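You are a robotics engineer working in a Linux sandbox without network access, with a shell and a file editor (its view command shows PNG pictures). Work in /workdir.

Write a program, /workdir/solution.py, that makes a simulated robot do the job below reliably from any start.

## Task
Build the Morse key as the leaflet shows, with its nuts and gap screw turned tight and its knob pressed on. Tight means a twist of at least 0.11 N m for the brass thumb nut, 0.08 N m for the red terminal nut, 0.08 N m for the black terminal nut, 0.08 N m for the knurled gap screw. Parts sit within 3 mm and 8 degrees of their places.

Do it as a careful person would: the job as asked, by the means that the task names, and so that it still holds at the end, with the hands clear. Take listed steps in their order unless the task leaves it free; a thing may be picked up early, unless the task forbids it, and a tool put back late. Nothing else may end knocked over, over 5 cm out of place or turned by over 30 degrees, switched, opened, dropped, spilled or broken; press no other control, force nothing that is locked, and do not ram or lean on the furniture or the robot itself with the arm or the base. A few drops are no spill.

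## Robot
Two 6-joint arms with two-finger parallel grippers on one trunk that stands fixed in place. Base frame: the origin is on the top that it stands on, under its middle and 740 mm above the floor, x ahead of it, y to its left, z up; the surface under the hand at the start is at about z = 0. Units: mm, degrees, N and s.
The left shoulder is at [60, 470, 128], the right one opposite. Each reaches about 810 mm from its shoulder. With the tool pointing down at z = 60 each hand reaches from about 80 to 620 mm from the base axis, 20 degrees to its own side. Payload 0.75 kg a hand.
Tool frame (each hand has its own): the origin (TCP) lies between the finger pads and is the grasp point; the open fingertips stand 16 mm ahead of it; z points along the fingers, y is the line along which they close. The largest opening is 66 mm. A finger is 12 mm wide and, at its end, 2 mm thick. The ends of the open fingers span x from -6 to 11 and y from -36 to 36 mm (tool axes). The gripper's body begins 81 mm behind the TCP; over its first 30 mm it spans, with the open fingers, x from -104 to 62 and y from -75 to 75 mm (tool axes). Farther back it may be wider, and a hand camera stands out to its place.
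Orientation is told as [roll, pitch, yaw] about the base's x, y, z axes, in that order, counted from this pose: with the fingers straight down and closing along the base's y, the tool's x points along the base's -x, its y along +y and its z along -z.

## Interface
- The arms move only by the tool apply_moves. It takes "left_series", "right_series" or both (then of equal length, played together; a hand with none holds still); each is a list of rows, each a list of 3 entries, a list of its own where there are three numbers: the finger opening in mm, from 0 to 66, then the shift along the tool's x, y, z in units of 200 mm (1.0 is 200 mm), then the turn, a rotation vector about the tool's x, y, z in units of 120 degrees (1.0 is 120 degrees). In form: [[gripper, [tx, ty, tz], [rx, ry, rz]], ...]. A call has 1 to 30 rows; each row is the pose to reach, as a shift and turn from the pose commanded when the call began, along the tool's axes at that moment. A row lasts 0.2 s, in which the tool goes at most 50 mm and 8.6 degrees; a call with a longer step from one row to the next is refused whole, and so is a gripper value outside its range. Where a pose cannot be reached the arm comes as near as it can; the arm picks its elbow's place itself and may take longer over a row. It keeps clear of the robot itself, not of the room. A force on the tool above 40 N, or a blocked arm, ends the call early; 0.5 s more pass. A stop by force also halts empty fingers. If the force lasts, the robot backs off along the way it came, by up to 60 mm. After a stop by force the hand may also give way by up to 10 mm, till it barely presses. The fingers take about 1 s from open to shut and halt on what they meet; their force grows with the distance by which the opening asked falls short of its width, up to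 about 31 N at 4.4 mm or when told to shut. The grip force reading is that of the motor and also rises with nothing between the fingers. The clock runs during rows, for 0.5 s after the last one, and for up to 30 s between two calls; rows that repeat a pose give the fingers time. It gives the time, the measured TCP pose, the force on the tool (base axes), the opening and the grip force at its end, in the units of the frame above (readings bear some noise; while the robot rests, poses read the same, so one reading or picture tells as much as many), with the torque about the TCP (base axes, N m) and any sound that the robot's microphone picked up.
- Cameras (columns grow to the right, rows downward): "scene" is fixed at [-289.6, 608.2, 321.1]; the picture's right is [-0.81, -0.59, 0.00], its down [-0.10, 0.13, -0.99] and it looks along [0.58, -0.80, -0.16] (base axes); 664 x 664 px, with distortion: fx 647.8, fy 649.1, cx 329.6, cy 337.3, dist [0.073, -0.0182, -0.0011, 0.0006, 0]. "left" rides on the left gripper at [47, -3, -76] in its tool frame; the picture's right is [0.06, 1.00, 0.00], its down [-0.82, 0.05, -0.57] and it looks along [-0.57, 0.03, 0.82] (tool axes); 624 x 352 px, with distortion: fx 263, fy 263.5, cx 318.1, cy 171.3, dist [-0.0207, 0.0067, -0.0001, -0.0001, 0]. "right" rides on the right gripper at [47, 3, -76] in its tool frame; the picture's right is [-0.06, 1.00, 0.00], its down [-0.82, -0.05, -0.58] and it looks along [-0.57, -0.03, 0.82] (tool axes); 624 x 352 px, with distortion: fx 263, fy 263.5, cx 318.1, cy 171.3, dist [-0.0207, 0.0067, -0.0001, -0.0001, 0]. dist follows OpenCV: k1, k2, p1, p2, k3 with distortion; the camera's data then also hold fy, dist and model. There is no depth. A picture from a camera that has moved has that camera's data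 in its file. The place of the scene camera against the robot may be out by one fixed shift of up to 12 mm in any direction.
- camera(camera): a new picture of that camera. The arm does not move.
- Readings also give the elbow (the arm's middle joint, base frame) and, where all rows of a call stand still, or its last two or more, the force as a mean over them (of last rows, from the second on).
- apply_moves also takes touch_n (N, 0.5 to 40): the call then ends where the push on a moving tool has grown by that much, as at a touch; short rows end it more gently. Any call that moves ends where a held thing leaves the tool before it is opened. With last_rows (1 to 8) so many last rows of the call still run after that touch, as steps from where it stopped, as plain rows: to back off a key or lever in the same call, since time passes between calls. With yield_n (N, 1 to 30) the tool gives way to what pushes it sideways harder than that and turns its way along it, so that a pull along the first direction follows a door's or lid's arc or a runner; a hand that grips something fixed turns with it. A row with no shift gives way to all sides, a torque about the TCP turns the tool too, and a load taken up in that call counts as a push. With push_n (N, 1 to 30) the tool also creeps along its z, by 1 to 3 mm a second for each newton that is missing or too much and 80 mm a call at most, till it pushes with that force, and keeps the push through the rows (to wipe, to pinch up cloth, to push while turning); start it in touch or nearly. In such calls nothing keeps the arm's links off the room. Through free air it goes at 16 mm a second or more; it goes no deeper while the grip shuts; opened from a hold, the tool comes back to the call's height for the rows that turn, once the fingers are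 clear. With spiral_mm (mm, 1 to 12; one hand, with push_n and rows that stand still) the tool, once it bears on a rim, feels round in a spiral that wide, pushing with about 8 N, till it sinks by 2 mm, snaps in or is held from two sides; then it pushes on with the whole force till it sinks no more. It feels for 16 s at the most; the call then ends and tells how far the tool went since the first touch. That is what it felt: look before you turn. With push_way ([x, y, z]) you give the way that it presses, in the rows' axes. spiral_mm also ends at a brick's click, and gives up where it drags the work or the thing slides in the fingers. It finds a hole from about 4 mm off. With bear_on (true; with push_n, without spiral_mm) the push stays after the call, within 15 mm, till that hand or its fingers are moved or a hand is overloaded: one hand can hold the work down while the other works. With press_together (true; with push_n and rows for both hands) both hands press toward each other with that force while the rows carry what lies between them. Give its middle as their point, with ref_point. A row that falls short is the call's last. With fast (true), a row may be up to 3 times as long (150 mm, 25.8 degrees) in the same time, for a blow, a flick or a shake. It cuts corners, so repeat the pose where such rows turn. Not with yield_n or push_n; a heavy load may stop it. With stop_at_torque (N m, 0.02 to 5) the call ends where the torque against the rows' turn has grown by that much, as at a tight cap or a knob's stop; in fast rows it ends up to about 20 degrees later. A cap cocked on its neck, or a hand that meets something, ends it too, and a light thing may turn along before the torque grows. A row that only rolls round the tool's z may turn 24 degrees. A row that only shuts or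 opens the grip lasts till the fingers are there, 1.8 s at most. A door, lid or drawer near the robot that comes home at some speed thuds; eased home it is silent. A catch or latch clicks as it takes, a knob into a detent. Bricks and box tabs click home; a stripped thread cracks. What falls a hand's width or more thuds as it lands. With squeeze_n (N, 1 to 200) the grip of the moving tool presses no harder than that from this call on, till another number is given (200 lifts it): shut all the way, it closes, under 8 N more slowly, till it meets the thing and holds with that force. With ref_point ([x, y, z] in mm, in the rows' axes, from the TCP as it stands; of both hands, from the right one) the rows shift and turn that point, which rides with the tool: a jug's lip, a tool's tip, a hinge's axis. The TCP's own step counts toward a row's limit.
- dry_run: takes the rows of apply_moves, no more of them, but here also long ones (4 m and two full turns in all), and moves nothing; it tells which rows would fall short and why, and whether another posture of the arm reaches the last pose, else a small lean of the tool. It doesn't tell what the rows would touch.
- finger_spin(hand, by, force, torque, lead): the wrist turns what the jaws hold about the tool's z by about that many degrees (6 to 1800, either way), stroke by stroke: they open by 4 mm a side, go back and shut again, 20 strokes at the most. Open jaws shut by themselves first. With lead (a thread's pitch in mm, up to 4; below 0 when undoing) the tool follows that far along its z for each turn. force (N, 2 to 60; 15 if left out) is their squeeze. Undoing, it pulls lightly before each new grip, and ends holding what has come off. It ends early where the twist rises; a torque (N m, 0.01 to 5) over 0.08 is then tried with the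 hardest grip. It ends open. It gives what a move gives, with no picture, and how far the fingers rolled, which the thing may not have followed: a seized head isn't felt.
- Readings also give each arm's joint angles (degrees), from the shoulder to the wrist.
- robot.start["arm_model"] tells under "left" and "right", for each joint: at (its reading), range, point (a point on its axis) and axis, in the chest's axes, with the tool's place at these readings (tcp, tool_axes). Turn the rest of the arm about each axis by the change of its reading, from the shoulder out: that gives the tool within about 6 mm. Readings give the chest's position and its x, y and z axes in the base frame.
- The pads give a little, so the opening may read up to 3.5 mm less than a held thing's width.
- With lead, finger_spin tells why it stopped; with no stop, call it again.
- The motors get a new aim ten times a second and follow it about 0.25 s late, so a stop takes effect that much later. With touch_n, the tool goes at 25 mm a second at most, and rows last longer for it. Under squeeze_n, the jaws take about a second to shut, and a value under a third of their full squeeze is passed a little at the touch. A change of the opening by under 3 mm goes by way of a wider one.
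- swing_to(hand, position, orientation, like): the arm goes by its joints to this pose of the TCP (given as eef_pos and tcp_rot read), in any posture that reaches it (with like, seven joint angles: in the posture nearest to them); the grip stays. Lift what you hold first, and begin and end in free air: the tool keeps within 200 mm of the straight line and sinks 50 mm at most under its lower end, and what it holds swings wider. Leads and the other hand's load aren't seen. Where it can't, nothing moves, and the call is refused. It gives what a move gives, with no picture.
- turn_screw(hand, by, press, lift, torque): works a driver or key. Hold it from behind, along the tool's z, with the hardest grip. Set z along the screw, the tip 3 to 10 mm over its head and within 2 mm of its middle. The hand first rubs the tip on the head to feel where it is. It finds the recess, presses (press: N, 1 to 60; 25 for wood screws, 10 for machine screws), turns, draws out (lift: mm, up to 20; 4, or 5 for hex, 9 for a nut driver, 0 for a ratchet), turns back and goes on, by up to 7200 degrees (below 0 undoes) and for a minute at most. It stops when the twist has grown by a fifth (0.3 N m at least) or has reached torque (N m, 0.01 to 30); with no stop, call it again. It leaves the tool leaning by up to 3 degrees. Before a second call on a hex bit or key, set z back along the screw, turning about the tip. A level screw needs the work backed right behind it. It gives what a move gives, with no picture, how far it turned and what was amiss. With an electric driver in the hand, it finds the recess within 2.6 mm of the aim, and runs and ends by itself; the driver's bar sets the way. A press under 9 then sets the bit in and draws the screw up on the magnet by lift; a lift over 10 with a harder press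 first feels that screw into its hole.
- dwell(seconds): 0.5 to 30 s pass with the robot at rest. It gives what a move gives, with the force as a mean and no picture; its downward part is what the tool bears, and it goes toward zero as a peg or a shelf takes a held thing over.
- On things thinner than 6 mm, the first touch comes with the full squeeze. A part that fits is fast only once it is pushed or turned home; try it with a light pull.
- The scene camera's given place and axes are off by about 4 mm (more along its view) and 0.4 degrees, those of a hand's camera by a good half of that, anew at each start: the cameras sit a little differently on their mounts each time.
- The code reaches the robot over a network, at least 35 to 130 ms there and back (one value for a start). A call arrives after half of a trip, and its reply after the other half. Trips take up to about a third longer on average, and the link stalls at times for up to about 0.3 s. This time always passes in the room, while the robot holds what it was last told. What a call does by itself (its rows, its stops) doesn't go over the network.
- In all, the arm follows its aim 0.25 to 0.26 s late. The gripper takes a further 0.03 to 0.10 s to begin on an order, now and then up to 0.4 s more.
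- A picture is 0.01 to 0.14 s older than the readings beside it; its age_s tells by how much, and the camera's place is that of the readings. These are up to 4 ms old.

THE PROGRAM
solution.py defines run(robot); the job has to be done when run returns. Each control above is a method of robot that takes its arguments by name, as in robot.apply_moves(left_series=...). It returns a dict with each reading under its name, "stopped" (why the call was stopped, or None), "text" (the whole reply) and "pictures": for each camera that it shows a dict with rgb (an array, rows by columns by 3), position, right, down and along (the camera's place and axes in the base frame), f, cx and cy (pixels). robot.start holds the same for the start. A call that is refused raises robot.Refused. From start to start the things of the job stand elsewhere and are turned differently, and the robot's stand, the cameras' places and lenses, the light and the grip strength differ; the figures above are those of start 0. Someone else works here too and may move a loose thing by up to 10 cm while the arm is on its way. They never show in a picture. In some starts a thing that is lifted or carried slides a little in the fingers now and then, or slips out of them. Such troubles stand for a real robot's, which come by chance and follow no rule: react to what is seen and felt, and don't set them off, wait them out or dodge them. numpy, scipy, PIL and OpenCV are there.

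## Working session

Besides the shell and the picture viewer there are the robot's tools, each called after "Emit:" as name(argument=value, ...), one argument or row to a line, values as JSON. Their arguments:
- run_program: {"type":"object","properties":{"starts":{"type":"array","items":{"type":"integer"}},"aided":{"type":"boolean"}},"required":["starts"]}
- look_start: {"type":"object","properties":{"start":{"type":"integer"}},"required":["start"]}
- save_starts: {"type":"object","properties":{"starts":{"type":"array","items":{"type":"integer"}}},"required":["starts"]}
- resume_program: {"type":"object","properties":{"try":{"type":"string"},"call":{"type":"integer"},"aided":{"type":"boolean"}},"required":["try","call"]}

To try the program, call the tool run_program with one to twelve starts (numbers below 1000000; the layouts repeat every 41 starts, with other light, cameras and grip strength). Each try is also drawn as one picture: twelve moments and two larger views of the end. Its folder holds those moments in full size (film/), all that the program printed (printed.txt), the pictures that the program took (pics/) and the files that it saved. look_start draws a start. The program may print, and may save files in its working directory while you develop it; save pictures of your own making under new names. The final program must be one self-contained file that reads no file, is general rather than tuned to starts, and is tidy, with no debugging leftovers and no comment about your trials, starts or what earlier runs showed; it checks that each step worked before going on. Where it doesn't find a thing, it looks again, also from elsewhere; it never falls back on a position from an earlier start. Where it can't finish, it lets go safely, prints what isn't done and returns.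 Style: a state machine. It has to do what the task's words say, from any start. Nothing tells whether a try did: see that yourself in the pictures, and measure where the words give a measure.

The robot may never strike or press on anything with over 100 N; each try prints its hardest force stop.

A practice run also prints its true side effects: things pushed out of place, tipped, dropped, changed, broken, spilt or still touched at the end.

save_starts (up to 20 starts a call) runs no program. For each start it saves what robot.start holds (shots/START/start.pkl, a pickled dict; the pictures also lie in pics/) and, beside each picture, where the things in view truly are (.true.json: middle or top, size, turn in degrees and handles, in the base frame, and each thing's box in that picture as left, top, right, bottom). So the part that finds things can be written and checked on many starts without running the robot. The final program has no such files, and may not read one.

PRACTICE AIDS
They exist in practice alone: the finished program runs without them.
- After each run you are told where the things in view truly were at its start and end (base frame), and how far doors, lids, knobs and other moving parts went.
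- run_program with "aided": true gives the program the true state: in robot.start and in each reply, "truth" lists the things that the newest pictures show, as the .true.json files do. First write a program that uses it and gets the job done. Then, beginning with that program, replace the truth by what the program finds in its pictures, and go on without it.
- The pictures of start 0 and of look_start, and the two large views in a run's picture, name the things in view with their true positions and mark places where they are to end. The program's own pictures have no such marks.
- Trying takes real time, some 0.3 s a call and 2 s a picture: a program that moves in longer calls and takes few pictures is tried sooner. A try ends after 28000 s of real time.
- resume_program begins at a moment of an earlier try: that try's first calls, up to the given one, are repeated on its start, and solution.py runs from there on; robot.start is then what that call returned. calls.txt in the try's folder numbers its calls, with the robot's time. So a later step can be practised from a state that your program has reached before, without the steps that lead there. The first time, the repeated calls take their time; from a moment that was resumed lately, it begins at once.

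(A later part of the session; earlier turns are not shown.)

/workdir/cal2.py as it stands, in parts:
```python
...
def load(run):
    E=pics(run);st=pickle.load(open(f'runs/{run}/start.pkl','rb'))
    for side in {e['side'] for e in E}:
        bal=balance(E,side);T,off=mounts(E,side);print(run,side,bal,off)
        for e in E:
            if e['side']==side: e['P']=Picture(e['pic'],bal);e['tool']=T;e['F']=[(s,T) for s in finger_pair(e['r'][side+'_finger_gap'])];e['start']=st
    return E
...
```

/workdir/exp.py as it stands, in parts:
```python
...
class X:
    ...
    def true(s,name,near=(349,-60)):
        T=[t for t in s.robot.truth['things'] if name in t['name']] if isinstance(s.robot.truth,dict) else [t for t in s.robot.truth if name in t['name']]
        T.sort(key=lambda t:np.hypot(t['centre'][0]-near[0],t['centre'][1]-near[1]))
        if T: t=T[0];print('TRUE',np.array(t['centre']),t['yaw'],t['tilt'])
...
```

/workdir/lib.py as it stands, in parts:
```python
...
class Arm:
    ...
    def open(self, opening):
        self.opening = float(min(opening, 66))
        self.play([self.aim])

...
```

```bash
cd /workdir; cat src/37_chart.py src/38_rest.py | cut -c1-125
```

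```text
# ------------------------------------------------------------------ the table from above

CELL = 2.0
TABLE_AREA = (10, -540), (690, 540)


def patch(size, yaw=0.0):
    """A round or oblong patch as a table of cells."""
    span = int(np.hypot(*size) / 2 / CELL) + 1
    along, across = np.abs(np.tensordot(turn([0, 0, -yaw])[:2, :2], np.mgrid[-span:span + 1, -span:span + 1] * CELL, 1))
    if size[0] == size[1]:
        outside = np.hypot(along, across) - size[0] / 2
    else:
        outside = np.maximum(along - size[0] / 2, across - size[1] / 2)
    return np.float32(np.clip(0.5 - outside / CELL, 0, 1))


def morphed(table, operation, radius):
    size = 2 * int(radius / CELL) + 1
    return cv2.morphologyEx(np.float32(table), operation, cv2.getStructuringElement(cv2.MORPH_ELLIPSE, (size, size)))


def covers(kind, at, place, margin):
    """Whether a part at this level pose stands on that place, seen from above."""
    return bool(np.all(np.abs(carry(inv(at), place)[:2]) < np.array(kind.size) / 2 + margin))


class Grid:
    """A rectangle of the table in square cells, in which parts are sought."""

    def __init__(self, low, high):
        self.low = np.array(low[:2], float)
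        self.count = np.round((np.array(high[:2]) - self.low) / CELL).astype(int)
        self.places = np.float32(np.moveaxis(np.indices(self.count), 0, -1) * CELL + self.low)

    def cells(self, points):
        cells = np.clip(np.round((np.asarray(points)[..., :2] - self.low) / CELL), 0, self.count - 1).astype(int)
        return cells[..., 0], cells[..., 1]

    def blend(self, views, tables, height):
        """The mean of what the views' tables hold at this height, and where any of them sees."""
        points = np.dstack([self.places, np.full(self.count, height, np.float32)])
        sums = 0
        for view, table in zip(views, tables):
            weight = (300 ** 2 / np.square(points - view.camera[:3, 3]).sum(axis=2)) ** 2
            layers = np.dstack([table, np.ones_like(view.clear)]) * view.clear[..., None]
            sums = sums + weight[..., None] * view.sample(layers, points)
        return np.float32(sums[..., :-1] / np.maximum(sums[..., -1:], 1e-6)), sums[..., -1] > 0.02

    @staticmethod
    def evidence(view, kind, known):
        """For each pixel: one or two measures of the chance that it shows such a part, then that it shows a floor."""
        picture, shows = view.picture, view.picture.shows
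        if kind is plate:
            return np.dstack([shows[..., [BLACK, BRASS, RED]].sum(axis=2), shows[..., GREEN]])
        own = shows[..., kind.stuff]
        if kind.stuff in (BRASS, STEEL):
            own = np.maximum(own, 0.7 * picture.glare)
        if kind.stuff == STEEL:
            own = np.maximum(own, 0.6 * picture.odd) * (1 - 0.6 * shows[..., TABLE])
        if kind.stuff == BLUE:
            own = picture.bluish
        own = own * ~view.cover(known, 2, without=None if kind.stuff == BLACK else PLATE)
        measures = [own * ~picture.paper, 0.75 * own] if kind.stuff == STEEL else [own]
        return np.dstack(measures + [np.maximum(shows[..., GREEN] + shows[..., TABLE], view.cover(known, 1))])

    def find(self, views, kind, known=(), count=10, height=None):
        """The likeliest places of such a part, apart from the known things, as (score, level pose of its patch)."""
        height = height or BOARD_TOP / 2 + kind.stand + kind.level
        shown, seen = self.blend(views, [self.evidence(view, kind, known) for view in views], height)
        layers = np.float32(np.dstack([shown, np.ones(self.count)]) * seen[..., None])
        yaws, scores = np.arange(0, 1 if kind.round else 180, 6), []
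        for yaw in yaws:
            patches = [patch(np.add(kind.size, more), yaw) for more in (-2, 4, 12, 32)]
            inner, close, rim, far = (cv2.filter2D(layers, -1, kernel, borderType=cv2.BORDER_CONSTANT)
                                      for kernel in patches)
            rim, far = rim - close, far - rim
            score = inner / np.maximum(inner[..., -1:], 0.7 * patches[0].sum()) - 1.5 * rim / (rim[..., -1:] + 1)
            scores.append(score[..., :-2].max(axis=2) * np.clip(2.5 * far[..., -2] / (far[..., -1] + 1) - 0.25, 0, 1))
        scores, yaws = np.max(scores, axis=0), yaws[np.argmax(scores, axis=0)]
        found = []
        while len(found) < count and scores.max() > 0.12:
            cell = np.unravel_index(scores.argmax(), scores.shape)
            found.append((float(scores[cell]), level_pose([*self.places[cell], height], yaws[cell])))
            scores[np.linalg.norm(self.places - self.places[cell], axis=2) < 0.55 * kind.size[0] + 8] = 0
        return found


def share_out(found, needed):
    """Let the surest sightings claim their places; a sighting on a place that another part claims counts less."""
    claims = []
    sightings = [(score + kind.size[0] / 400, kind, at) for kind in found for score, at in found[kind]]
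    for _, kind, at in sorted(sightings, key=lambda sighting: -sighting[0]):
        free = not any(covers(other, there, at[:3, 3], 5) for other, there in claims)
        if free and sum(other is kind for other, _ in claims) < needed[kind]:
            claims.append((kind, at))

    def claimed(at):
        return any(covers(other, there, at[:3, 3], 5) for other, there in claims if there is not at)

    return {kind: sorted(((score - 0.5 * claimed(at), at) for score, at in found[kind]), key=lambda s: -s[0])
            for kind in found}


def depth_in(mask):
    return CELL * cv2.distanceTransform(np.uint8(mask), cv2.DIST_L2, 5)


class Chart(Grid):
    """The table as the survey shows it: the board, mounds for the big things around it, and the small clutter."""

    def __init__(self, views):
        super().__init__(*TABLE_AREA)
        shown, seen = self.blend(views, [view.picture.shows[..., [GREEN, TABLE]] for view in views], BOARD_TOP)
        patches = np.uint8(morphed(shown[..., 0] > 0.5, cv2.MORPH_OPEN, 8))
        _, labels, sizes, _ = cv2.connectedComponentsWithStats(patches)
        board = np.zeros(self.count, np.uint8)
        if len(sizes) > 1:
            green = np.argwhere(labels == 1 + sizes[1:, cv2.CC_STAT_AREA].argmax())[:, ::-1]
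            cv2.fillConvexPoly(board, np.int32(16 * cv2.boxPoints(cv2.minAreaRect(np.float32(green)))), 1, shift=4)
        self.inside = depth_in(board) - depth_in(1 - board) + BOARD_RIM
        self.floor = np.float32(BOARD_TOP * (self.inside > 0))
        self.clutter = np.zeros(self.count, np.float32)
        self.note_clutter(shown, seen)
        big = morphed((self.clutter > 0.5) & (self.inside < -8), cv2.MORPH_OPEN, 20)
        self.ground = np.maximum(self.floor, np.minimum(1.8 * depth_in(morphed(big, cv2.MORPH_CLOSE, 44)), 160))
        self.reliefs = []
        self.label = self.find_label()

    def find_label(self):
        """Where a long strip lies along the board's rim: its lettering looks much like a small steel part."""
        strips = [cv2.morphologyEx(self.clutter, cv2.MORPH_OPEN, np.uint8(patch((56, 3), yaw) > 0.5))
                  for yaw in range(0, 180, 5)]
        return morphed((np.max(strips, axis=0) > 0.4) & (np.abs(self.inside - 12) < 12), cv2.MORPH_DILATE, 8) > 0

    def note_clutter(self, shown, seen):
        bare = np.where(self.inside > 0, shown[..., 0], shown[..., 1])
        clutter = morphed(seen & (bare < 0.4) & (np.abs(self.inside) > 6), cv2.MORPH_OPEN, 2)
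        self.clutter[seen] = cv2.GaussianBlur(clutter, (0, 0), 1.3)[seen]

    def refresh(self, view, part):
        """Take in what a near view shows around a part."""
        bare = np.maximum(view.picture.shows[..., [GREEN, TABLE]], view.cover([part.body], 4)[..., None])
        shown, seen = self.blend([view], [bare], self.floor[self.cells(part.at[:3, 3])] + 8)
        self.note_clutter(shown, seen & (np.linalg.norm(self.places - part.at[:2, 3], axis=2) < 90))

    def stamp(self, kind, at):
        """Count the place of a part as clutter, however little it stands out."""
        self.clutter[np.linalg.norm(self.places - at[:2, 3], axis=2) < kind.size[1] / 2 + 2] = 1

    def may_hold(self, place):
        """Whether a part could lie here: within reach, and not amid some big thing."""
        return norm(place[:2]) < 615 and self.ground[self.cells(place)] < 75

    def raise_bodies(self, bodies):
        """Work out how high things stand, with these (shape, pose) pairs among them."""
        relief = self.ground.copy()
        pieces = [carry(at, solid.points) for shape, at in bodies for solid in shape.solids]
        for points in sorted(pieces, key=lambda points: points[:, 2].max()):
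            corners = cv2.convexHull(np.int32(16 * (points[:, :2] - self.low)[:, ::-1] / CELL))
            cv2.fillConvexPoly(relief, corners, float(points[:, 2].max()), shift=4)
        relief = np.maximum(relief, self.ground)
        self.reliefs = np.array([morphed(relief, cv2.MORPH_DILATE, radius) for radius in (0, 4, 10)])

    def depths(self, points):
        """How deep these points dip into things, and into things made wider by 4 and by 10 mm."""
        rows, columns = self.cells(points)
        return (self.reliefs[:, rows, columns] - points[:, 2]).max(axis=1).clip(0)

    def crowding(self, points):
        """From 0 to 2: how much these points stand among clutter."""
        cells = self.cells(points)
        low = np.clip((self.floor[cells] + 38 - points[:, 2]) / 10, 0, 1)
        return (self.clutter[cells] * low).max() + (self.clutter[cells] * low).sum() / (low.sum() + 1)


# ------------------------------------------------------------------ loose parts

@dataclass
class Part:
    """A loose part with its pose and the covariance of that."""

    kind: Kind
    at: np.ndarray
    doubt: np.ndarray
    score: float = 0.0      # how much of its outline the last view bore out, against how much it didn't
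    quality: float = 0.0    # the share of its outline that the last view bore out

    @property
    def body(self):
        return self.kind.shape_at(self.at), self.at

    @property
    def tilt(self):
        return angle_between(self.at[:3, 2], UP)

    @property
    def middle(self):
        return carry(self.at, [0, 0, self.kind.middle])

    @property
    def bottom(self):
        return carry(self.at, self.kind.shape.points)[:, 2].min()

    @property
    def top(self):
        """The height of its upper side over its middle, roughly."""
        points = carry(self.at, self.kind.shape.solids[0].points if self.kind.stand else self.kind.shape.points)
        if self.tilt > 55 or not self.kind.stand:
            return points[:, 2].max()
        return self.middle[2] + self.kind.middle / self.at[2, 2]

    def seen(self, view, known):
        """The part as this view corrects it."""
        fit = view.fit(*self.body, self.doubt + spread_of([0.5, 0.5, 0.4, 0.1, 0.1, 0.1]), known)
        return Part(self.kind, fit.place, fit.doubt, fit.score, fit.quality)

    def grounded(self, floor):
        """The part, given that it rests on this floor."""
        gain = self.doubt[2] / (self.doubt[2, 2] + 1)
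        at = nudged(self.at, gain * (floor - self.bottom))
        return Part(self.kind, at, self.doubt - np.outer(gain, self.doubt[2]), self.score)


def resting(kind, tilt, yaw, floor, view, spot):
    """The pose of a part that is seen on that spot, at rest on that floor with its top leaning toward that yaw."""
    at = pose(axes=turn([0, 0, yaw]) @ turn([0, tilt, 0]))
    at[2, 3] = floor - carry(at, kind.shape.points)[:, 2].min()
    middle = carry(at, [0, 0, kind.level if tilt < 45 else kind.middle if tilt < 135 else kind.level / 3])
    return shifted(at, view.at_height(spot, middle[2]) - middle)


def floor_under(view, kind, spot, chart, key):
    """The height of what a part that is seen on this spot rests on, and the doubt in that."""
    top = key[2, 3] + PLATE.points[:, 2].max()
    if kind.round and covers(plate, key, view.at_height(spot, top + kind.level), -4):
        return top, 2
    inside = chart.inside[chart.cells(spot)]
    if abs(inside) < 7:
        return BOARD_TOP / 2 + 0.8 * kind.stand, 4
    return BOARD_TOP * (inside > 0) + 0.8 * kind.stand, 4 if kind.stand else 1


def guesses(view, kind, sighting, chart, known):
    """For each tilt at which such a part can rest, the pose that best explains a sighting. known[0] is the base."""
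    spot = sighting[:3, 3]
    floor, unsure = floor_under(view, kind, spot, chart, known[0][1])
    for tilt in kind.tilts:
        lying = 0 < tilt < 135
        if kind.round:
            yaws = range(0, 360, 30) if lying else [0]
        else:
            yaws = heading(sighting[:3, 0]) + np.arange(0, kind.period, 180)
        shift, turning = (2, 12 if lying else 0.1) if kind.round else (4, 4)
        doubt = spread_of([shift, shift, unsure, 1, 1, turning])
        ways = [Part(kind, resting(kind, tilt, yaw, floor, view, spot), doubt).seen(view, known) for yaw in yaws]
        yield max(ways, key=lambda part: belief(view, part) if kind.round else part.score)


def sightings_around(view, kind, spot, reach, known, height=None):
    """The likeliest places of such a part within this reach of a spot, as (score, level pose)."""
    side = reach + kind.size[0] / 2 + 20
    found = Grid(spot - side, spot + side).find([view], kind, known, height=height)
    return [(score, at) for score, at in found if norm((at[:3, 3] - spot)[:2]) < reach]


def leanings(view, kind, sighting, chart, known):
    """Poses in which a flat part may have come down: on the floor, propped on something, or on top of the key."""
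    key = known[0][1]
    if kind.round:
        turns = [(0, 0, 0)] + [(0, tilt, yaw) for tilt in (35, 65) for yaw in range(0, 360, 45)]
    else:
        turns = [(roll, pitch, end) for end in range(0, kind.period, 180)
                 for roll, pitch in ((0, 0), (40, 0), (-40, 0), (85, 0), (-85, 0), (0, 15), (0, -15))]
    for height in (14, 35, 55):
        spot = view.at_height(sighting[:3, 3], height)
        if height > 14 and not covers(plate, key, spot, 25):
            continue
        nearby = sightings_around(view, kind, spot, 45, known, height)
        seed = nearby[0][1] if nearby else pose(spot, sighting[:3, :3])
        for axes in seed[:3, :3] @ Rotation.from_euler("xyz", turns, degrees=True).as_matrix():
            at = pose(seed[:3, 3] - kind.middle * axes[:, 2], axes)
            part = Part(kind, at, spread_of([5, 5, 7, 12, 12, 0.1 if kind.round else 6])).seen(view, known)
            floor = chart.floor[chart.cells(part.middle)]
            if height == 14:
                part = part.grounded(floor).seen(view, known)
            if abs(part.bottom - floor) < 5 or (covers(plate, key, part.middle, 0) and part.bottom > floor):
                yield part


def roughness(view, middle):
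    """How much a small level patch about this point differs from a smooth shading."""
    places = np.mgrid[-4:4:21j, -4:4:21j].reshape(2, -1).T
    places = places[np.linalg.norm(places, axis=1) < 4]
    shade = view.shade(middle + np.pad(places, ((0, 0), (0, 1)))[None])[0]
    smooth = np.column_stack([np.ones(len(places)), places, places ** 2, places.prod(axis=1)])
    return np.percentile(np.abs(shade - smooth @ np.linalg.lstsq(smooth, shade, rcond=None)[0]), 96)


def flank(view, part):
    """For the side of a lying steel part: how much of it shows foreign colours, and how streaked it is lengthwise."""
    axis, radius = part.at[:3, 2], part.kind.size[0] / 2
    across = unit(np.cross(axis, view.camera[:3, 3] - part.middle))
    angles, lengths = np.meshgrid(np.radians(np.linspace(-45, 45, 15)), np.linspace(-3.5, 3, 9))
    side = np.dstack([radius * np.sin(angles), radius * np.cos(angles), lengths])
    side = part.middle + side @ [across, np.cross(across, axis), axis]
    foreign = view.sample(view.picture.shows[..., [GREEN, BLACK, BRASS, RED, WOOD, BLUE]].sum(axis=2), side)
    shade = view.shade(side)
    return foreign.mean(), shade.mean(axis=0).std() - shade.std(axis=0).mean()


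def missing_holes(view, part):
    """At how many of the part's holes the view shows plain metal."""
    holes = [carry(part.at, solid.points.mean(axis=0)) for solid in part.kind.shape.solids if solid.stuff == HOLE]
    metal = view.picture.shows[..., part.kind.stuff]
    return sum(view.sample(metal, [[hole]]).item() > 0.5 and roughness(view, hole) < 0.06 for hole in holes)


def belief(view, part):
    """How well a view bears out the way in which a part rests. Most stand upright; a stud is smooth only underneath."""
    against = 2 * (part.tilt > 45)
    if part.kind.stuff == STEEL and 45 < part.tilt < 135:
        foreign, streaks = flank(view, part)
        against += 30 * max(foreign - 0.6, 0) + np.clip(200 * (0.05 - streaks), 0, 14) * (part.kind is stud)
    if part.kind.stand:
        against += 30 * missing_holes(view, part) + 0.2 * abs(part.score) * (part.tilt > 7)
    if part.kind is stud:
        rough = roughness(view, part.middle + 5.5 * UP) - 0.07 * (130 / norm(part.middle - view.camera[:3, 3])) ** 2
        against += np.clip(300 * (rough if part.tilt > 135 else -rough), 0, 12)
    return part.score - against


def identify(view, kind, sighting, chart, known):
    """The way of resting that best explains a sighting as a part of this kind, and the belief in it."""
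    ways = list(guesses(view, kind, sighting, chart, known))
    if kind.stand and (ways[0].quality < 0.45 or missing_holes(view, ways[0])):
        propped = list(leanings(view, kind, sighting, chart, known))
        ways = [part for part in ways + propped if part.quality > 0.33] or ways
    lettering = kind.stuff == STEEL and chart.label[chart.cells(sighting[:3, 3])]
    merits = [belief(view, part) - lettering * (9 if part.tilt > 45 else 2) for part in ways]
    return max(zip(ways, merits), key=lambda guess: guess[1])


def reconsidered(views, part, chart, known, margin):
    """The part as it is, or in another way of resting if near views bear that out better by this margin."""
    def weighed(guess):
        total = 0.0
        for view in views:
            guess = guess.seen(view, known)
            total += belief(view, guess)
        return guess, total

    kind, near = part.kind, views[-1]
    if not kind.stand:
        top = carry(part.at, [0, 0, kind.level if part.tilt < 45 else kind.middle])
        rivals = [guess for guess in guesses(near, kind, pose(top), chart, known)
                  if angle_between(guess.at[:3, 2], part.at[:3, 2]) > 45]
    elif part.quality < 0.3 or missing_holes(near, part):
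        sightings = sightings_around(near, kind, part.middle, 45, known)[:2]
        rivals = [identify(near, kind, at, chart, known)[0] for _, at in sightings]
        rivals = [guess for guess in rivals if norm(guess.middle - part.middle) > 5 or abs(guess.tilt - part.tilt) > 12]
        margin *= 3
    else:
        return part
    as_it_is = part, max(weighed(part)[1] + margin, len(views))
    return max([as_it_is, *map(weighed, rivals)], key=lambda guess: guess[1])[0]


def clamped(part, hand):
    """A part in the frame of the hand that has shut on it: the fingers centre it and line it up with their pads."""
    at = inv(hand) @ part.at
    middle = carry(at, [0, 0, part.kind.middle]) * [1, 0, 1]
    along = 2 if part.kind.round else 0
    axes = swing(at[:3, along], at[:3, along] * [1, 0, 1]) @ at[:3, :3]
    doubt = turned_spread(part.doubt, inv(hand)) * np.outer(*[[1, 0, 1, 0, 0, 0]] * 2)
    doubt += spread_of([0.3, 0.2, 0.3, 0.5, 1.5, 0.3])
    return Part(part.kind, pose(middle - part.kind.middle * axes[:, 2], axes), doubt)
```

```bash
cd /workdir; cat src/50_plan.py src/60_rig.py | cut -c1-125
```

```text
# ------------------------------------------------------------------ planning

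TIP = np.array([0.0, 0.0, 15.6])
PAD = np.array([3.0, 0.0, 12.0])
THUMB = np.array([3.4, 0.0, 15.6])


@lru_cache(maxsize=None)
def hand_points(gap):
    """Points on the fingers and on the gripper's body in the tool's frame, and the clearance that each should keep."""
    levels = np.array([15.6, 11, 6, 0, -8, -16, -26, -42, -60])
    sections = [np.interp(levels, [-60, -26, 15.6], widths)
                for widths in ([-27, -16.4, -2], [27, 17.9, 9], [6, 3.9, 0], [22, 15, 2])]
    points = [(x, side * (y + gap / 2), z) for z, back, front, inner, outer in zip(levels, *sections)
              for x in np.linspace(back, front, 4) for y in (inner, outer) for side in (-1, 1)]
    points += [(x, y, -81) for x in (-30, 0, 30, 60) for y in range(-75, 76, 25)]
    points += [(x, y, z) for x, z in ((66, -64), (40, -64), (-60, -100), (-85, -100), (-104, -100))
               for y in (-25, 0, 25)]
    points += [(50 * np.cos(a), 50 * np.sin(a), z) for a in np.radians(range(0, 360, 45)) for z in (-160, -220)]
    points = np.array(points, float)
    return points, np.outer(0.5 + 0.1 * (TIP[2] - points[:, 2]), UP)


def outline_of(hand, gap):
    """The points of a hand at this pose, each lowered by its clearance."""
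    points, clearance = hand_points(round(gap))
    return carry(hand, points) - clearance


def lean_of(hand):
    return angle_between(hand[:3, 2], -UP)


def grip_on(kind, spin, pitch):
    """The pose of the hand in the frame of a part that it holds; the fingers close across the part's axis."""
    axes = hand_axes(spin, pitch)
    return pose(UP * (kind.tips + TIP[2] - PAD[2] if abs(pitch) < 45 else kind.middle) - axes @ PAD, axes)


def release_gap(kind):
    return kind.width + 13


class Planner:
    """Chooses arms and poses by their cost: lean, stretch, and nearness to other things."""

    def __init__(self, arms, chart):
        self.arms, self.chart = arms, chart
        self.chance, self.whim = np.random.default_rng(0), 0.0
        self.direct_limit = 20.0

    def vary(self):
        """After a failure, let other ways have their turn."""
        self.whim = min(self.whim + 0.8, 3.0)

    def strain(self, arm, hand, gap, crowded=False):
        """The cost of a pose of the hand and of the way down to it."""
        lean = lean_of(hand)
        if lean > 58:
            return np.inf
        angles = arm.calibration.angles(arm.side, hand)
        elbow, wrist, _, tool = arm.chain.forward(angles)
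        room = min(arm.chain.room(angles), arm.chain.room(arm.chain.solve(shifted(tool, 35 * UP))) + 3)
        if room < 0:
            return np.inf
        points, off_trunk = outline_of(hand, gap), np.linalg.norm(np.linspace(elbow, wrist, 5)[:, :2], axis=1).min()
        cost = (lean / 30) ** 2 + (max(0, 10 - room) / 8) ** 2 + 0.3 * arm.chain.wobble(angles)
        cost += (max(0, 135 - off_trunk) / 8) ** 2
        cost += self.chart.depths(points).clip(0, 25) @ [0.8, 0.15, 0.03]
        if crowded:
            cost += 2.5 * self.chart.crowding(points)
        return cost + self.whim * self.chance.random()

    def vantage(self, arm, spot):
        """A pose from which the hand's camera has a good view of a spot."""
        radial = heading(spot - arm.chain.shoulder)
        options = []
        for aside in (0, -35, 35, -70, 70):
            for pitch in range(0, -41, -8):
                back = (20 + 95 * np.tan(np.radians(-pitch))) * turn([0, 0, radial + aside])[:, 0]
                hand = pose(spot + 110 * UP - back, hand_axes(radial + aside, pitch))
                options.append((self.strain(arm, hand, 66) + (aside / 50) ** 2, hand))
        cost, hand = min(options, key=lambda option: option[0])
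        return hand if cost < 20 else None

    def seating(self, arm, kind, seat, key, grip):
        """The cost and the turn of the seat with which the arm best puts in a part that it holds by this grip."""
        options = []
        for spin in range(0, 360, kind.period):
            hand = seat @ level_pose((0, 0, 0), spin) @ grip
            facing = (key[:2, 3] - seat[:2, 3]) @ hand[:2, 0] / 100
            options.append((self.strain(arm, hand, release_gap(kind)) + 0.5 * facing, spin))
        cost, spin = min(options)
        return cost + (lean_of(grip) / 22) ** 2, spin

    @staticmethod
    def restings(kind, grip):
        """Ways to let go of a part on a level floor at the origin, as (cost, its pose); laying it down costs more."""
        tilts = [(0.7 * share ** 2, share * kind.steady) for share in (0, 0.5, 1)]
        tilts += [(10 + (more / 15) ** 2, tilt + more) for tilt in kind.tilts[1:2] for more in (0, 12, 22)]
        for cost, tilt in tilts:
            for side in (-1, 1):
                at = pose(axes=turn(side * tilt * unit(grip[:3, 1] * [1, 1, 0])))
                at[2, 3] = -carry(at, kind.shape.points)[:, 2].min()
                if lean_of(at @ grip) < 56:
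                    yield cost + (2.5 if kind.steady else 9), at

    def resting_cost(self, kind, grip):
        return min((cost + (lean_of(at @ grip) / 30) ** 2
                    + max(0, -outline_of(at @ grip, release_gap(kind))[:, 2].min())
                    for cost, at in self.restings(kind, grip)), default=np.inf)

    def picking(self, part, seat, key):
        """The arm, the grip and the opening that bring a part toward its seat at the least cost."""
        kind, spins = part.kind, range(0, 360, min(part.kind.period, 180))
        least = min(self.seating(arm, kind, seat, key, grip_on(kind, 0, pitch))[0]
                    for arm in self.arms for pitch in (0, -12, -24))
        best = (np.inf, None, None, None)
        for pitch in sorted(range(-180, 180, 6), key=lambda pitch: abs(abs(pitch) - part.tilt)):
            grips = [grip for grip in (grip_on(kind, spin, pitch) for spin in spins) if lean_of(part.at @ grip) < 46]
            for arm in self.arms if grips else ():
                later = min(least, 20) + self.resting_cost(kind, grips[0])
                direct = self.seating(arm, kind, seat, key, grips[0])[0] if kind.round else 0
                for grip in grips:
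                    hand = part.at @ grip
                    onward = min(later, direct if kind.round else self.seating(arm, kind, seat, key, grip)[0])
                    for margin, penalty in ((17, 0), (10, 0.6)):
                        if onward + penalty + (lean_of(hand) / 30) ** 2 < best[0]:
                            cost = onward + penalty + self.strain(arm, hand, kind.width + margin, crowded=True)
                            best = min(best, (cost, arm, grip, kind.width + margin), key=lambda plan: plan[0])
        self.direct_limit = min(least, 20)
        return best[1:]

    def dragging(self, part):
        """The arm, the pose of its shut fingers on a part, and the way along which they best draw it into the open."""
        points, spot = carry(part.at, part.kind.shape.points), np.append(part.middle[:2], part.top)

        def hindrance(way):
            cost = sum(self.chart.depths(points + share * way + UP) @ [1, 0.3, 0.3] for share in (0.25, 0.5, 0.75, 1))
            return cost + 10 * self.chart.crowding(points + 1.5 * way) + self.whim * self.chance.random()

        way = min((35 * turn([0, 0, yaw])[:, 0] for yaw in range(0, 360, 20)), key=hindrance)
        hands = [pose(spot - axes @ THUMB, axes)
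                 for yaw in range(0, 360, 30) for axes in (hand_axes(yaw), hand_axes(yaw, -20))]
        cost, arm, hand = min(((self.strain(arm, hand, 0) + self.strain(arm, shifted(hand, way), 0), arm, hand)
                               for arm in self.arms for hand in hands), key=lambda plan: plan[0])
        return (arm, hand, way) if cost < 60 else (None, None, None)

    def extracting(self, part):
        """The arm, the pose and the opening with which the fingers best get round a part, any way round."""
        points, plans = carry(part.at, part.kind.shape.points) - part.middle, []
        for axes in (hand_axes(yaw, pitch) for yaw in range(0, 360, 15) for pitch in (0, -20)):
            across = points @ axes[:, 1]
            hand = pose(part.middle + axes @ ([0, (across.min() + across.max()) / 2, 0] - PAD), axes)
            opening = np.ptp(across) + 12
            plans += [(self.strain(arm, hand, opening, crowded=True), arm, hand, opening) for arm in self.arms]
        best = min(plans, key=lambda plan: plan[0])
        return best[1:] if best[0] < 30 else (None, None, None)

    def worth_seating(self, arm, kind, seat, key, grip):
        """Whether a held part is better put in at once than set down and taken anew."""
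        return self.seating(arm, kind, seat, key, grip)[0] < self.direct_limit + self.resting_cost(kind, grip) + 1

    def free_spots(self, count=6):
        """Level, bare places that both arms reach, as (cost, place)."""
        chart = self.chart
        cost = 6 * morphed(np.maximum(chart.clutter, chart.reliefs[0] > chart.floor), cv2.MORPH_DILATE, 34)
        cost += 6 * (np.abs(chart.inside) < 26) + 0.5 * (chart.inside < 0)
        cost += ((170 - np.linalg.norm(chart.places, axis=2)).clip(0) / 25) ** 2
        for arm in self.arms:
            cost += ((np.linalg.norm(chart.places - arm.chain.shoulder[:2], axis=2) - 520).clip(0) / 35) ** 2
        for _ in range(count):
            cell = np.unravel_index(cost.argmin(), cost.shape)
            yield float(cost[cell]), np.append(chart.places[cell], chart.floor[cell])
            cost[np.linalg.norm(chart.places - chart.places[cell], axis=2) < 35] = np.inf

    def setting_down(self, arm, kind, grip):
        """The pose at which a held part is best let go."""
        restings = list(self.restings(kind, grip)) or [(0, inv(grip) @ pose(axes=DOWN))]
        poses = [(far + cost, level_pose(spot, yaw) @ at)
                 for far, spot in self.free_spots() for cost, at in restings for yaw in range(0, 360, 30)]
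        options = [(cost + self.strain(arm, at @ grip, kind.width + 17, crowded=True), at) for cost, at in poses]
        return min(options, key=lambda option: option[0])[1]


# ------------------------------------------------------------------ the robot and what it knows

# The lanes along which the table is surveyed: distance from the middle, yaw toward it, height and far end.
LANES = ((190, 0, 230, 420), (100, 0, 165, 490), (290, 15, 165, 490), (190, -30, 190, 470))
TRAVEL_HEIGHT = 140.0


def board_pixels(rgb):
    colours = rgb[::3, ::3].reshape(-1, 3).astype(float)
    light, red, yellow = tone(colours).T
    return colours[(light > 5.0) & (red < -0.05) & (red > -0.17) & (np.abs(yellow - 0.04) < 0.06)]


class Rig:
    """Both arms with their cameras, and the key as far as it is built."""

    def __init__(self, robot):
        start, sides = robot.start, ("left", "right")
        mounts = {side: inv(read_tool(start, side)) @ read_camera(start["pictures"][side]) for side in sides}
        self.calibration = Calibration({side: Chain(start, side) for side in sides}, mounts)
        self.sounds = []
        self.arms = [Arm(robot, side, self.calibration, self.sounds) for side in sides]
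        self.parked = set()
        self.chart = None
        self.built = {}
        self.key_quality = 0.0

    @property
    def key(self):
        return self.calibration.key()

    @property
    def snapped(self):
        """Whether a snap was heard, and no pop after it."""
        return "snap" in "".join(self.sounds).rpartition("pop")[2]

    def known(self, without=None):
        """The key's base and the parts on it as (shape, pose) pairs."""
        parts = [(step.kind.shape, self.key @ at) for step, at in self.built.items() if step.kind is not without]
        return [(BASE, self.key)] + parts

    # moving

    def aloft(self, hand, height):
        """The pose raised to that height at least, and till the working hand clears what is under it."""
        dip = self.chart.depths(outline_of(hand, 66))[2] if self.chart else 0
        return self.arm.over(hand, max(height, hand[2, 3] + min(dip, 100)))

    def travel(self, hand, gap=None):
        """Take the working hand to a pose by way of a height at which it clears everything."""
        if gap is not None:
            self.arm.opening = float(min(gap, 66))
        self.arm.lower_to(self.aloft(self.arm.hand, TRAVEL_HEIGHT), self.aloft(hand, TRAVEL_HEIGHT), hand)

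    def park(self, arm):
        if arm not in self.parked:
            place = arm.chain.shoulder * [1, 0.75, 1] + [280, 0, 140]
            arm.move(arm.over(arm.hand, 200), pose(place, hand_axes(0)))
            self.parked.add(arm)

    def use(self, arm):
        """Make this the working arm, with the other out of its way."""
        for other in self.arms:
            if other is not arm:
                self.arm = other
                self.park(other)
        self.arm = arm
        self.parked.discard(arm)
        return arm

    def nearest(self, place):
        return min(self.arms, key=lambda arm: norm((place - arm.chain.shoulder)[:2]))

    # looking

    def view(self, arm, picture, angles, gap):
        tool = inv(self.calibration.mount(arm.side))
        return View(picture, self.calibration.camera(arm.side, angles), [(shape, tool) for shape in finger_pair(gap)])

    def sweep(self, aside, yaw, height, far):
        """Pictures of the whole table, with all that view() needs to place them."""
        shots, working = [], self.arm
        for arm in sorted(self.arms, key=lambda arm: (arm is working and self.chart is not None, -abs(arm.hand[1, 3]))):
            side, own = np.sign(arm.chain.shoulder[1]), []
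            self.use(arm)
            arm.opening = 66.0 if arm.opening else 0.0
            for x, pitch in np.linspace((125, 23), (far, -14), 7):
                station = pose((x, side * aside, height), hand_axes(-side * yaw, pitch))
                arm.move(self.aloft(arm.hand, height - 15), self.aloft(station, height))
                own.append((arm.snap(), arm.angles, arm.gap))
            green = np.vstack([board_pixels(shot["rgb"]) for shot, _, _ in own])
            if len(green) > 200 and self.chart is None:
                arm.balance = BOARD_COLOUR / np.median(green, axis=0)
            shots += [(arm, Picture(shot, arm.balance), angles, gap) for shot, angles, gap in own]
        return shots

    def picture(self):
        return Picture(self.arm.snap(), self.arm.balance)

    def learn_fingers(self, picture):
        """The fingers in a picture tell how the camera sits on the hand."""
        def predict(state):
            return inv(self.calibration.mount(self.arm.side, state))

        tool, spread = self.calibration.expect(self.arm.side, predict)
        wedges, roots = finger_pair(self.arm.gap)
        fit = Fit(picture, wedges, tool, spread, [(roots, tool)], lambda points: points[:, 2] > -22)
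        if fit.quality > 0.4:
            self.calibration.learn(self.arm.side, predict, fit)

    def key_in_camera(self, state):
        return inv(self.calibration.camera(self.arm.side, self.arm.angles, state)) @ self.calibration.key(state)

    def fit_key(self, picture, carried=(), slid=0.0):
        view = self.view(self.arm, picture, self.arm.angles, self.arm.gap)
        at, spread = self.calibration.expect(self.arm.side, self.key_in_camera)
        spread = spread + spread_of(slid * np.array([1, 1, 0, 0, 0, 0.6]), at[:3, :3])
        return Fit(picture, BASE, at, spread, view.own + view.framed(self.known()[1:] + list(carried)))

    def learn_key(self, picture, carried=()):
        """The base in a picture tells where it stands and where the hand truly is."""
        fit = self.fit_key(picture, carried)
        for slid in (4.0, 12.0) if fit.length > 500 else ():
            if fit.quality < 0.4:
                moved = self.fit_key(picture, carried, slid)
                if moved.quality > max(0.4, 1.4 * fit.quality):
                    fit = moved
                    self.calibration.loosen_key(slid)
        self.key_quality = fit.quality if fit.length > 200 else None
        if fit.length > 200 and fit.quality > 0.33:
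            self.calibration.learn(self.arm.side, self.key_in_camera, fit)

    def look(self, carried=()):
        picture = self.picture()
        self.learn_key(picture, carried)
        return self.view(self.arm, picture, self.arm.angles, self.arm.gap)

    def calibrate(self, arm, rough):
        """Look at the base from three sides; tells whether it was seen. A rough pose may be end for end."""
        middle = (self.key if rough is None else rough)[:3, 3]
        self.use(arm)
        qualities = []
        for aside, height, gap in ((-55, 180, 66), (25, 150, 30), (-115, 130, 30)):
            yaw = heading(middle - arm.chain.shoulder) - aside * np.sign(arm.chain.shoulder[1])
            arm.opening = float(gap) if arm.opening else 0.0
            arm.move(arm.over(pose(middle + height * UP - 15 * turn([0, 0, yaw])[:, 0], hand_axes(yaw)), 0))
            picture = self.picture()
            self.learn_fingers(picture)
            if rough is not None:
                ways = rough, rough @ level_pose((0, 0, 0), 180)
                self.calibration.place_key(max(ways, key=lambda key: self.try_key(picture, key)))
                rough = None
            self.learn_key(picture)
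            qualities.append(self.key_quality or 0)
        return np.median(qualities) > 0.33

    def try_key(self, picture, key):
        self.calibration.place_key(key)
        return self.fit_key(picture).score

    def seat(self, step):
        """The pose in which a part ends. The lever has play, so its hole and its pin are taken as last seen."""
        place = np.array(step.seat, float)
        for other, at in self.built.items():
            if step.on_lever and other.kind is lever:
                place[:2] = carry(at, place - other.seat)[:2]
        return self.key @ level_pose(place, step.yaw)

    def follow_lever(self, view, carried=()):
        for step in self.built:
            if step.kind is lever:
                play = spread_of([0.4, 0.8, 0.4, 0.7, 0.7, 1.5], self.key)
                fit = view.fit(LEVER, self.seat(step), play, self.known(lever) + list(carried))
                if fit.quality > 0.25 and fit.length > 200:
                    self.built[step] = inv(self.key) @ fit.place
```

View /workdir/runs/048_start342/film.png

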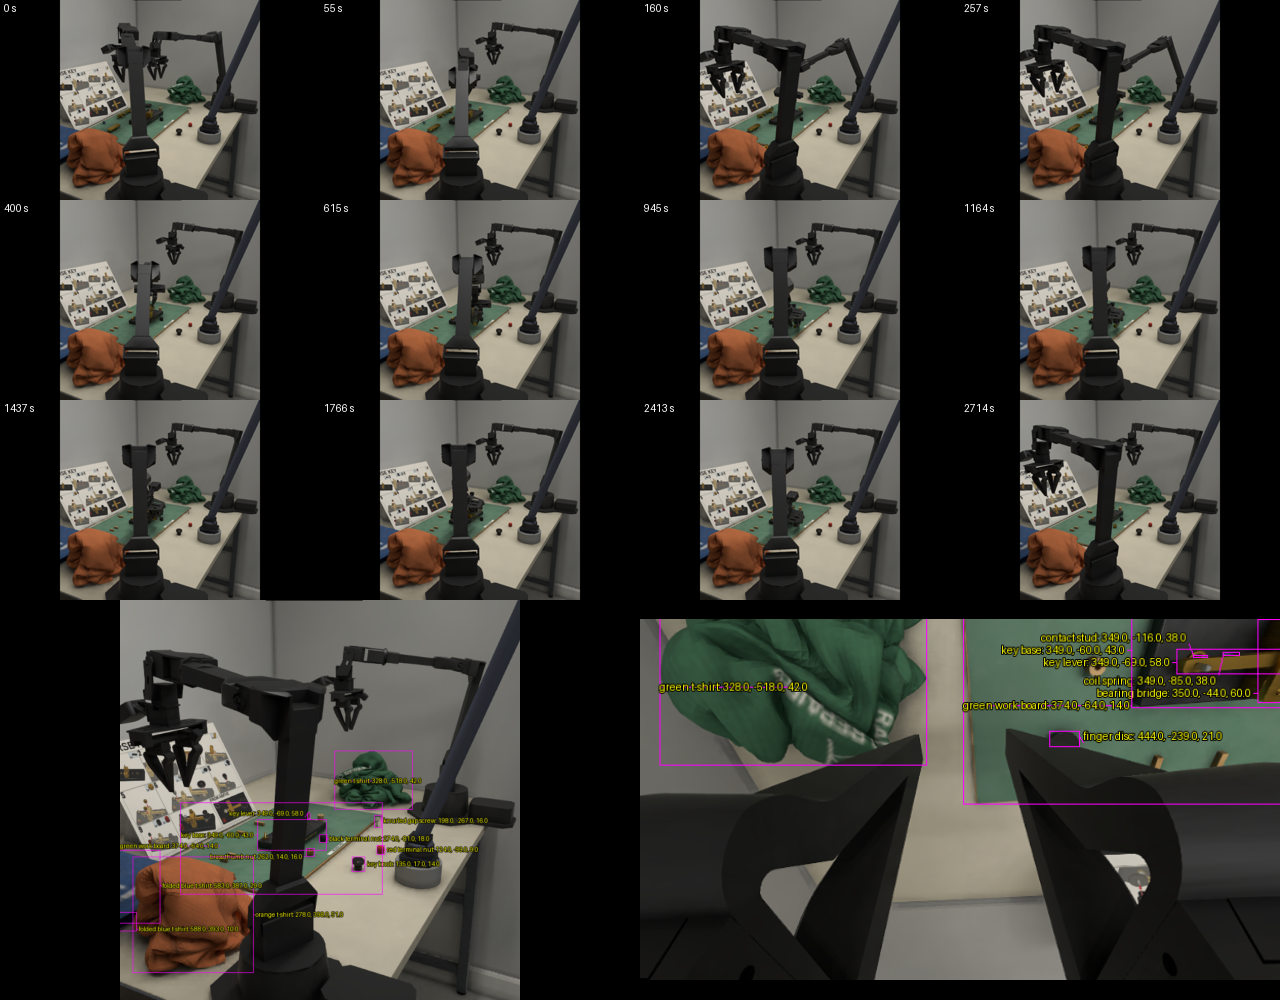

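View /workdir/runs/048_start346/film.png

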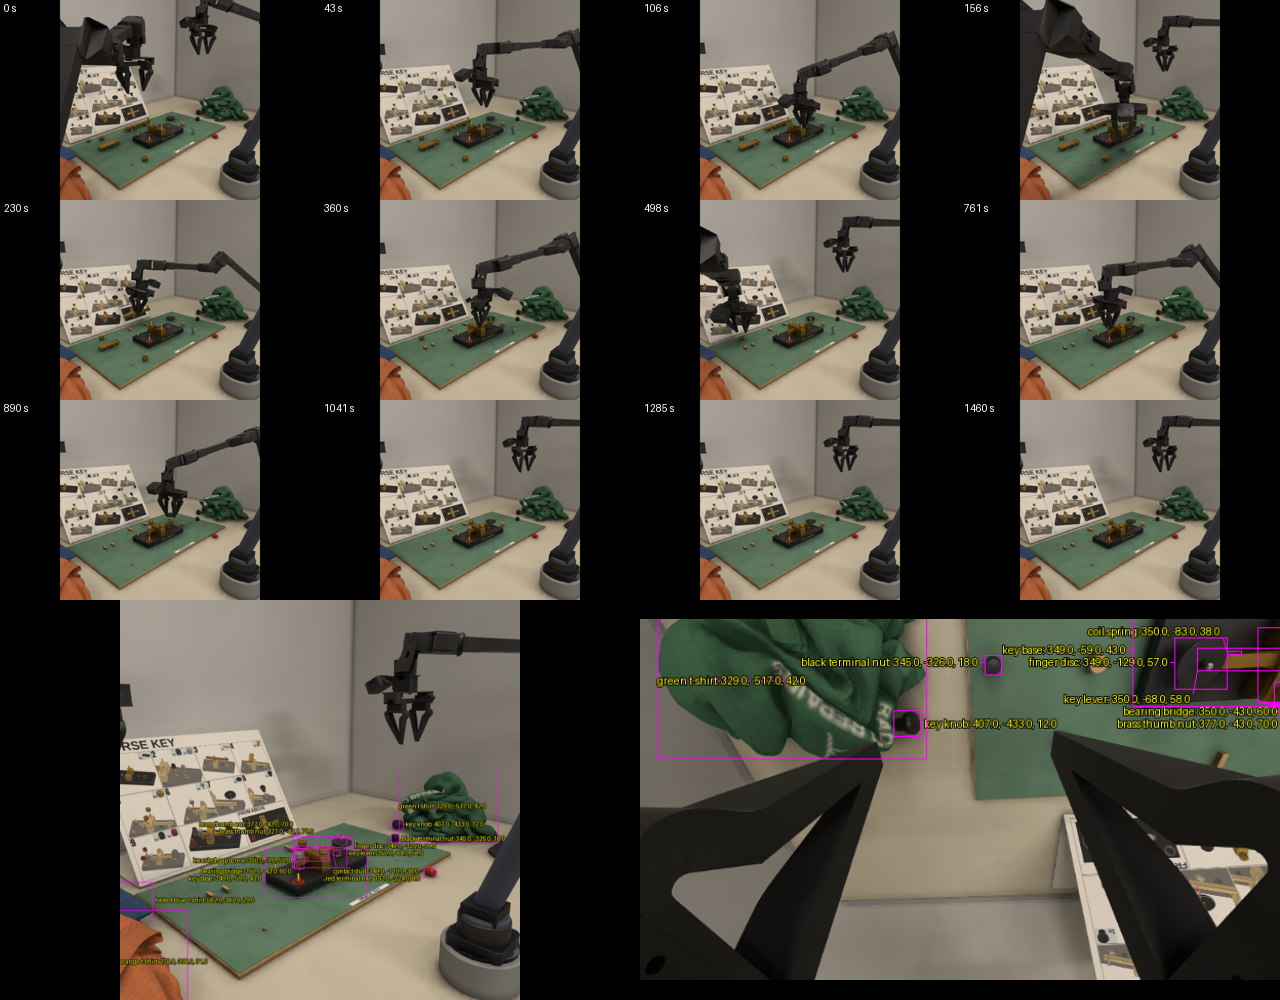

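```bash
cd /workdir; head -3 runs/048_start342/calls.txt | cut -c1-250; sed -n '600,660p' runs/048_start342/calls.txt | cut -c1-150 | head -30; python3 - <<'E'
import json
for s in (13,14,18,22):
    T={}
    for c in ('scene','left','right'):
        t=json.load(open(f'shots/{s}/pics/000_{c}.true.json'));t=t['things'] if isinstance(t,dict) else t
        for x in t: T[(x['name'],tuple(x['centre']))]=x
    print(s,[(n[0][-9:],x['centre'],x.get('tilt')) for n,x in T.items() if x.get('tilt',0)>5 and 'shirt' not in n[0] and 'leaflet' not in n[0]])
E
cat sv.py | head -40; cat devrun.py | head -50
```

```text
1 2.2 s apply_moves
2 4.2 s apply_moves
3 4.3 s camera
600 906.0 s apply_moves
601 906.1 s camera
602 909.0 s apply_moves
603 915.6 s apply_moves
604 916.9 s apply_moves
605 918.1 s apply_moves
606 918.9 s apply_moves
607 919.7 s apply_moves
608 920.6 s apply_moves
609 921.4 s apply_moves
610 922.2 s apply_moves
611 923.0 s apply_moves
612 924.1 s apply_moves
613 926.1 s apply_moves
614 929.5 s apply_moves
615 929.6 s camera
616 937.5 s apply_moves
617 937.6 s camera
618 940.1 s apply_moves
619 940.3 s camera
620 942.6 s apply_moves
621 943.4 s apply_moves
622 944.2 s apply_moves
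623 945.1 s apply_moves
624 945.9 s apply_moves
625 946.7 s apply_moves
626 947.5 s apply_moves
627 950.0 s apply_moves
628 950.1 s camera
629 952.9 s apply_moves
13 [('tact stud', [548.0, -70.0, 6.0], 90)]
14 [('thumb nut', [270.0, 238.0, 9.0], 90)]
18 [('key knob', [407.0, -433.0, 12.0], 73), ('minal nut', [193.0, -224.0, 8.0], 90)]
22 []
"surveys of stored runs"
import re,glob,dv,viz
from lib import *
from devrun import load_log,rgb_of
import cs
def ck(run,n):
    fs=sorted(glob.glob(f'/workdir/runs/{run}/ck_*.pkl'),key=lambda f:int(f.split('_')[-1][:-4]))
    f=next((f for f in fs if int(f.split('_')[-1][:-4])>=n),fs[-1]);u=dv.U(open(f,'rb'));u.robot=None;return u.load()[0]
def surveys(run):
    st=[(int(m[1]),m[2]) for m in (re.match(r'\[(\d+)\] t=\d+ .*: (\w+)$',l) for l in open(f'/workdir/runs/{run}/log.txt')) if m]
    L=load_log(run)
    for (a,s),(z,_) in zip(st,st[1:]):
        if s!='SURVEY': continue
        b=ck(run,z);arms={x.side:x for x in b.rig.arms};views=[];T={}
        for n in range(a+1,z+1):
            r=L[n][2]
            if L[n][0]!='camera': continue
            (side,p),=r['pictures'].items();arm=arms[side];prev=L[n-1][2]
            views.append(b.rig.view(arm,Picture(dict(p,rgb=rgb_of(p)),arm.balance),arm.chain.solve(read_tool(prev,side)),prev[side+'_finger_gap']))
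            for t in cs.things(r|{'truth':r.get('truth')}): T[t['name']]=t
        yield a,b,views,T
"dev helpers: recording robot, checkpoints"
import pickle,os,sys,time,numpy as np
np.set_printoptions(precision=2,suppress=True,linewidth=170)
class Rec:
    def __init__(s,robot,n=0): s.r=robot;s.start=robot.start;s.Refused=robot.Refused;s.log=[('start',{},robot.start)];s.n=n;s.truth=robot.start.get('truth')
    def __getattr__(s,name):
        if name.startswith('__'): raise AttributeError(name)
        f=getattr(s.r,name)
        def call(**k):
            s.n+=1
            r=f(**k);s.log.append((name,k,dict(r,pictures={c:{a:b for a,b in p.items() if a!='rgb'} for c,p in r['pictures'].items()}) if r.get('pictures') else r))
            if r.get('truth'): s.truth=r['truth']
            return r
        return call
    def save(s): pickle.dump(s.log,open('log.pkl','wb'))
class P(pickle.Pickler):
    def persistent_id(s,o): return 'robot' if isinstance(o,Rec) else None
class U(pickle.Unpickler):
    def persistent_load(s,i): return s.robot
def checkpoint(obj,rec,tag=''):
    P(open(f'ck_{rec.n}.pkl','wb')).dump(obj);print(f'[ck {rec.n} {tag} t={rec.log[-1][2].get("time")}]')
def restore(path,rec):
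    u=U(open(path,'rb'));u.robot=rec;return u.load()

def load_log(run,upto=10**9):
    import cv2,glob
    L=pickle.load(open(f'/workdir/runs/{run}/log.pkl','rb'))
    files=sorted(glob.glob(f'/workdir/runs/{run}/pics/*.png'),key=lambda f:int(f.split('/')[-1].split('_')[0]));files=[f for f in files if not f.split('/')[-1].startswith('000')]
    k=0
    for n,(nm,_,r) in enumerate(L):
        for c,p in (r.get('pictures') or {}).items():
            if n==0: p.setdefault('file',f'/workdir/runs/{run}/pics/000_{c}.png')
            elif k<len(files): p['file']=files[k];k+=1
    return L
def rgb_of(p):
    import cv2
    return p['rgb'] if 'rgb' in p else cv2.imread(p['file'])[...,::-1].copy()
class Replay:
    "gives the logged replies in order"
    class Refused(Exception): pass
    class End(BaseException): pass
    def __init__(s,L,n=0): s.L=L;s.n=n;s.start=L[0][2];s.truth=None
    def __getattr__(s,name):
        if name.startswith('__'): raise AttributeError(name)
        def call(**k):
            s.n+=1
            if s.n>=len(s.L) or s.L[s.n][0]!=name: raise s.End()
            r=s.L[s.n][2];s.truth=r.get('truth') or s.truth
            return dict(r,pictures={c:dict(p,rgb=rgb_of(p)) for c,p in r['pictures'].items()}) if r.get('pictures') else r
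        return call
```

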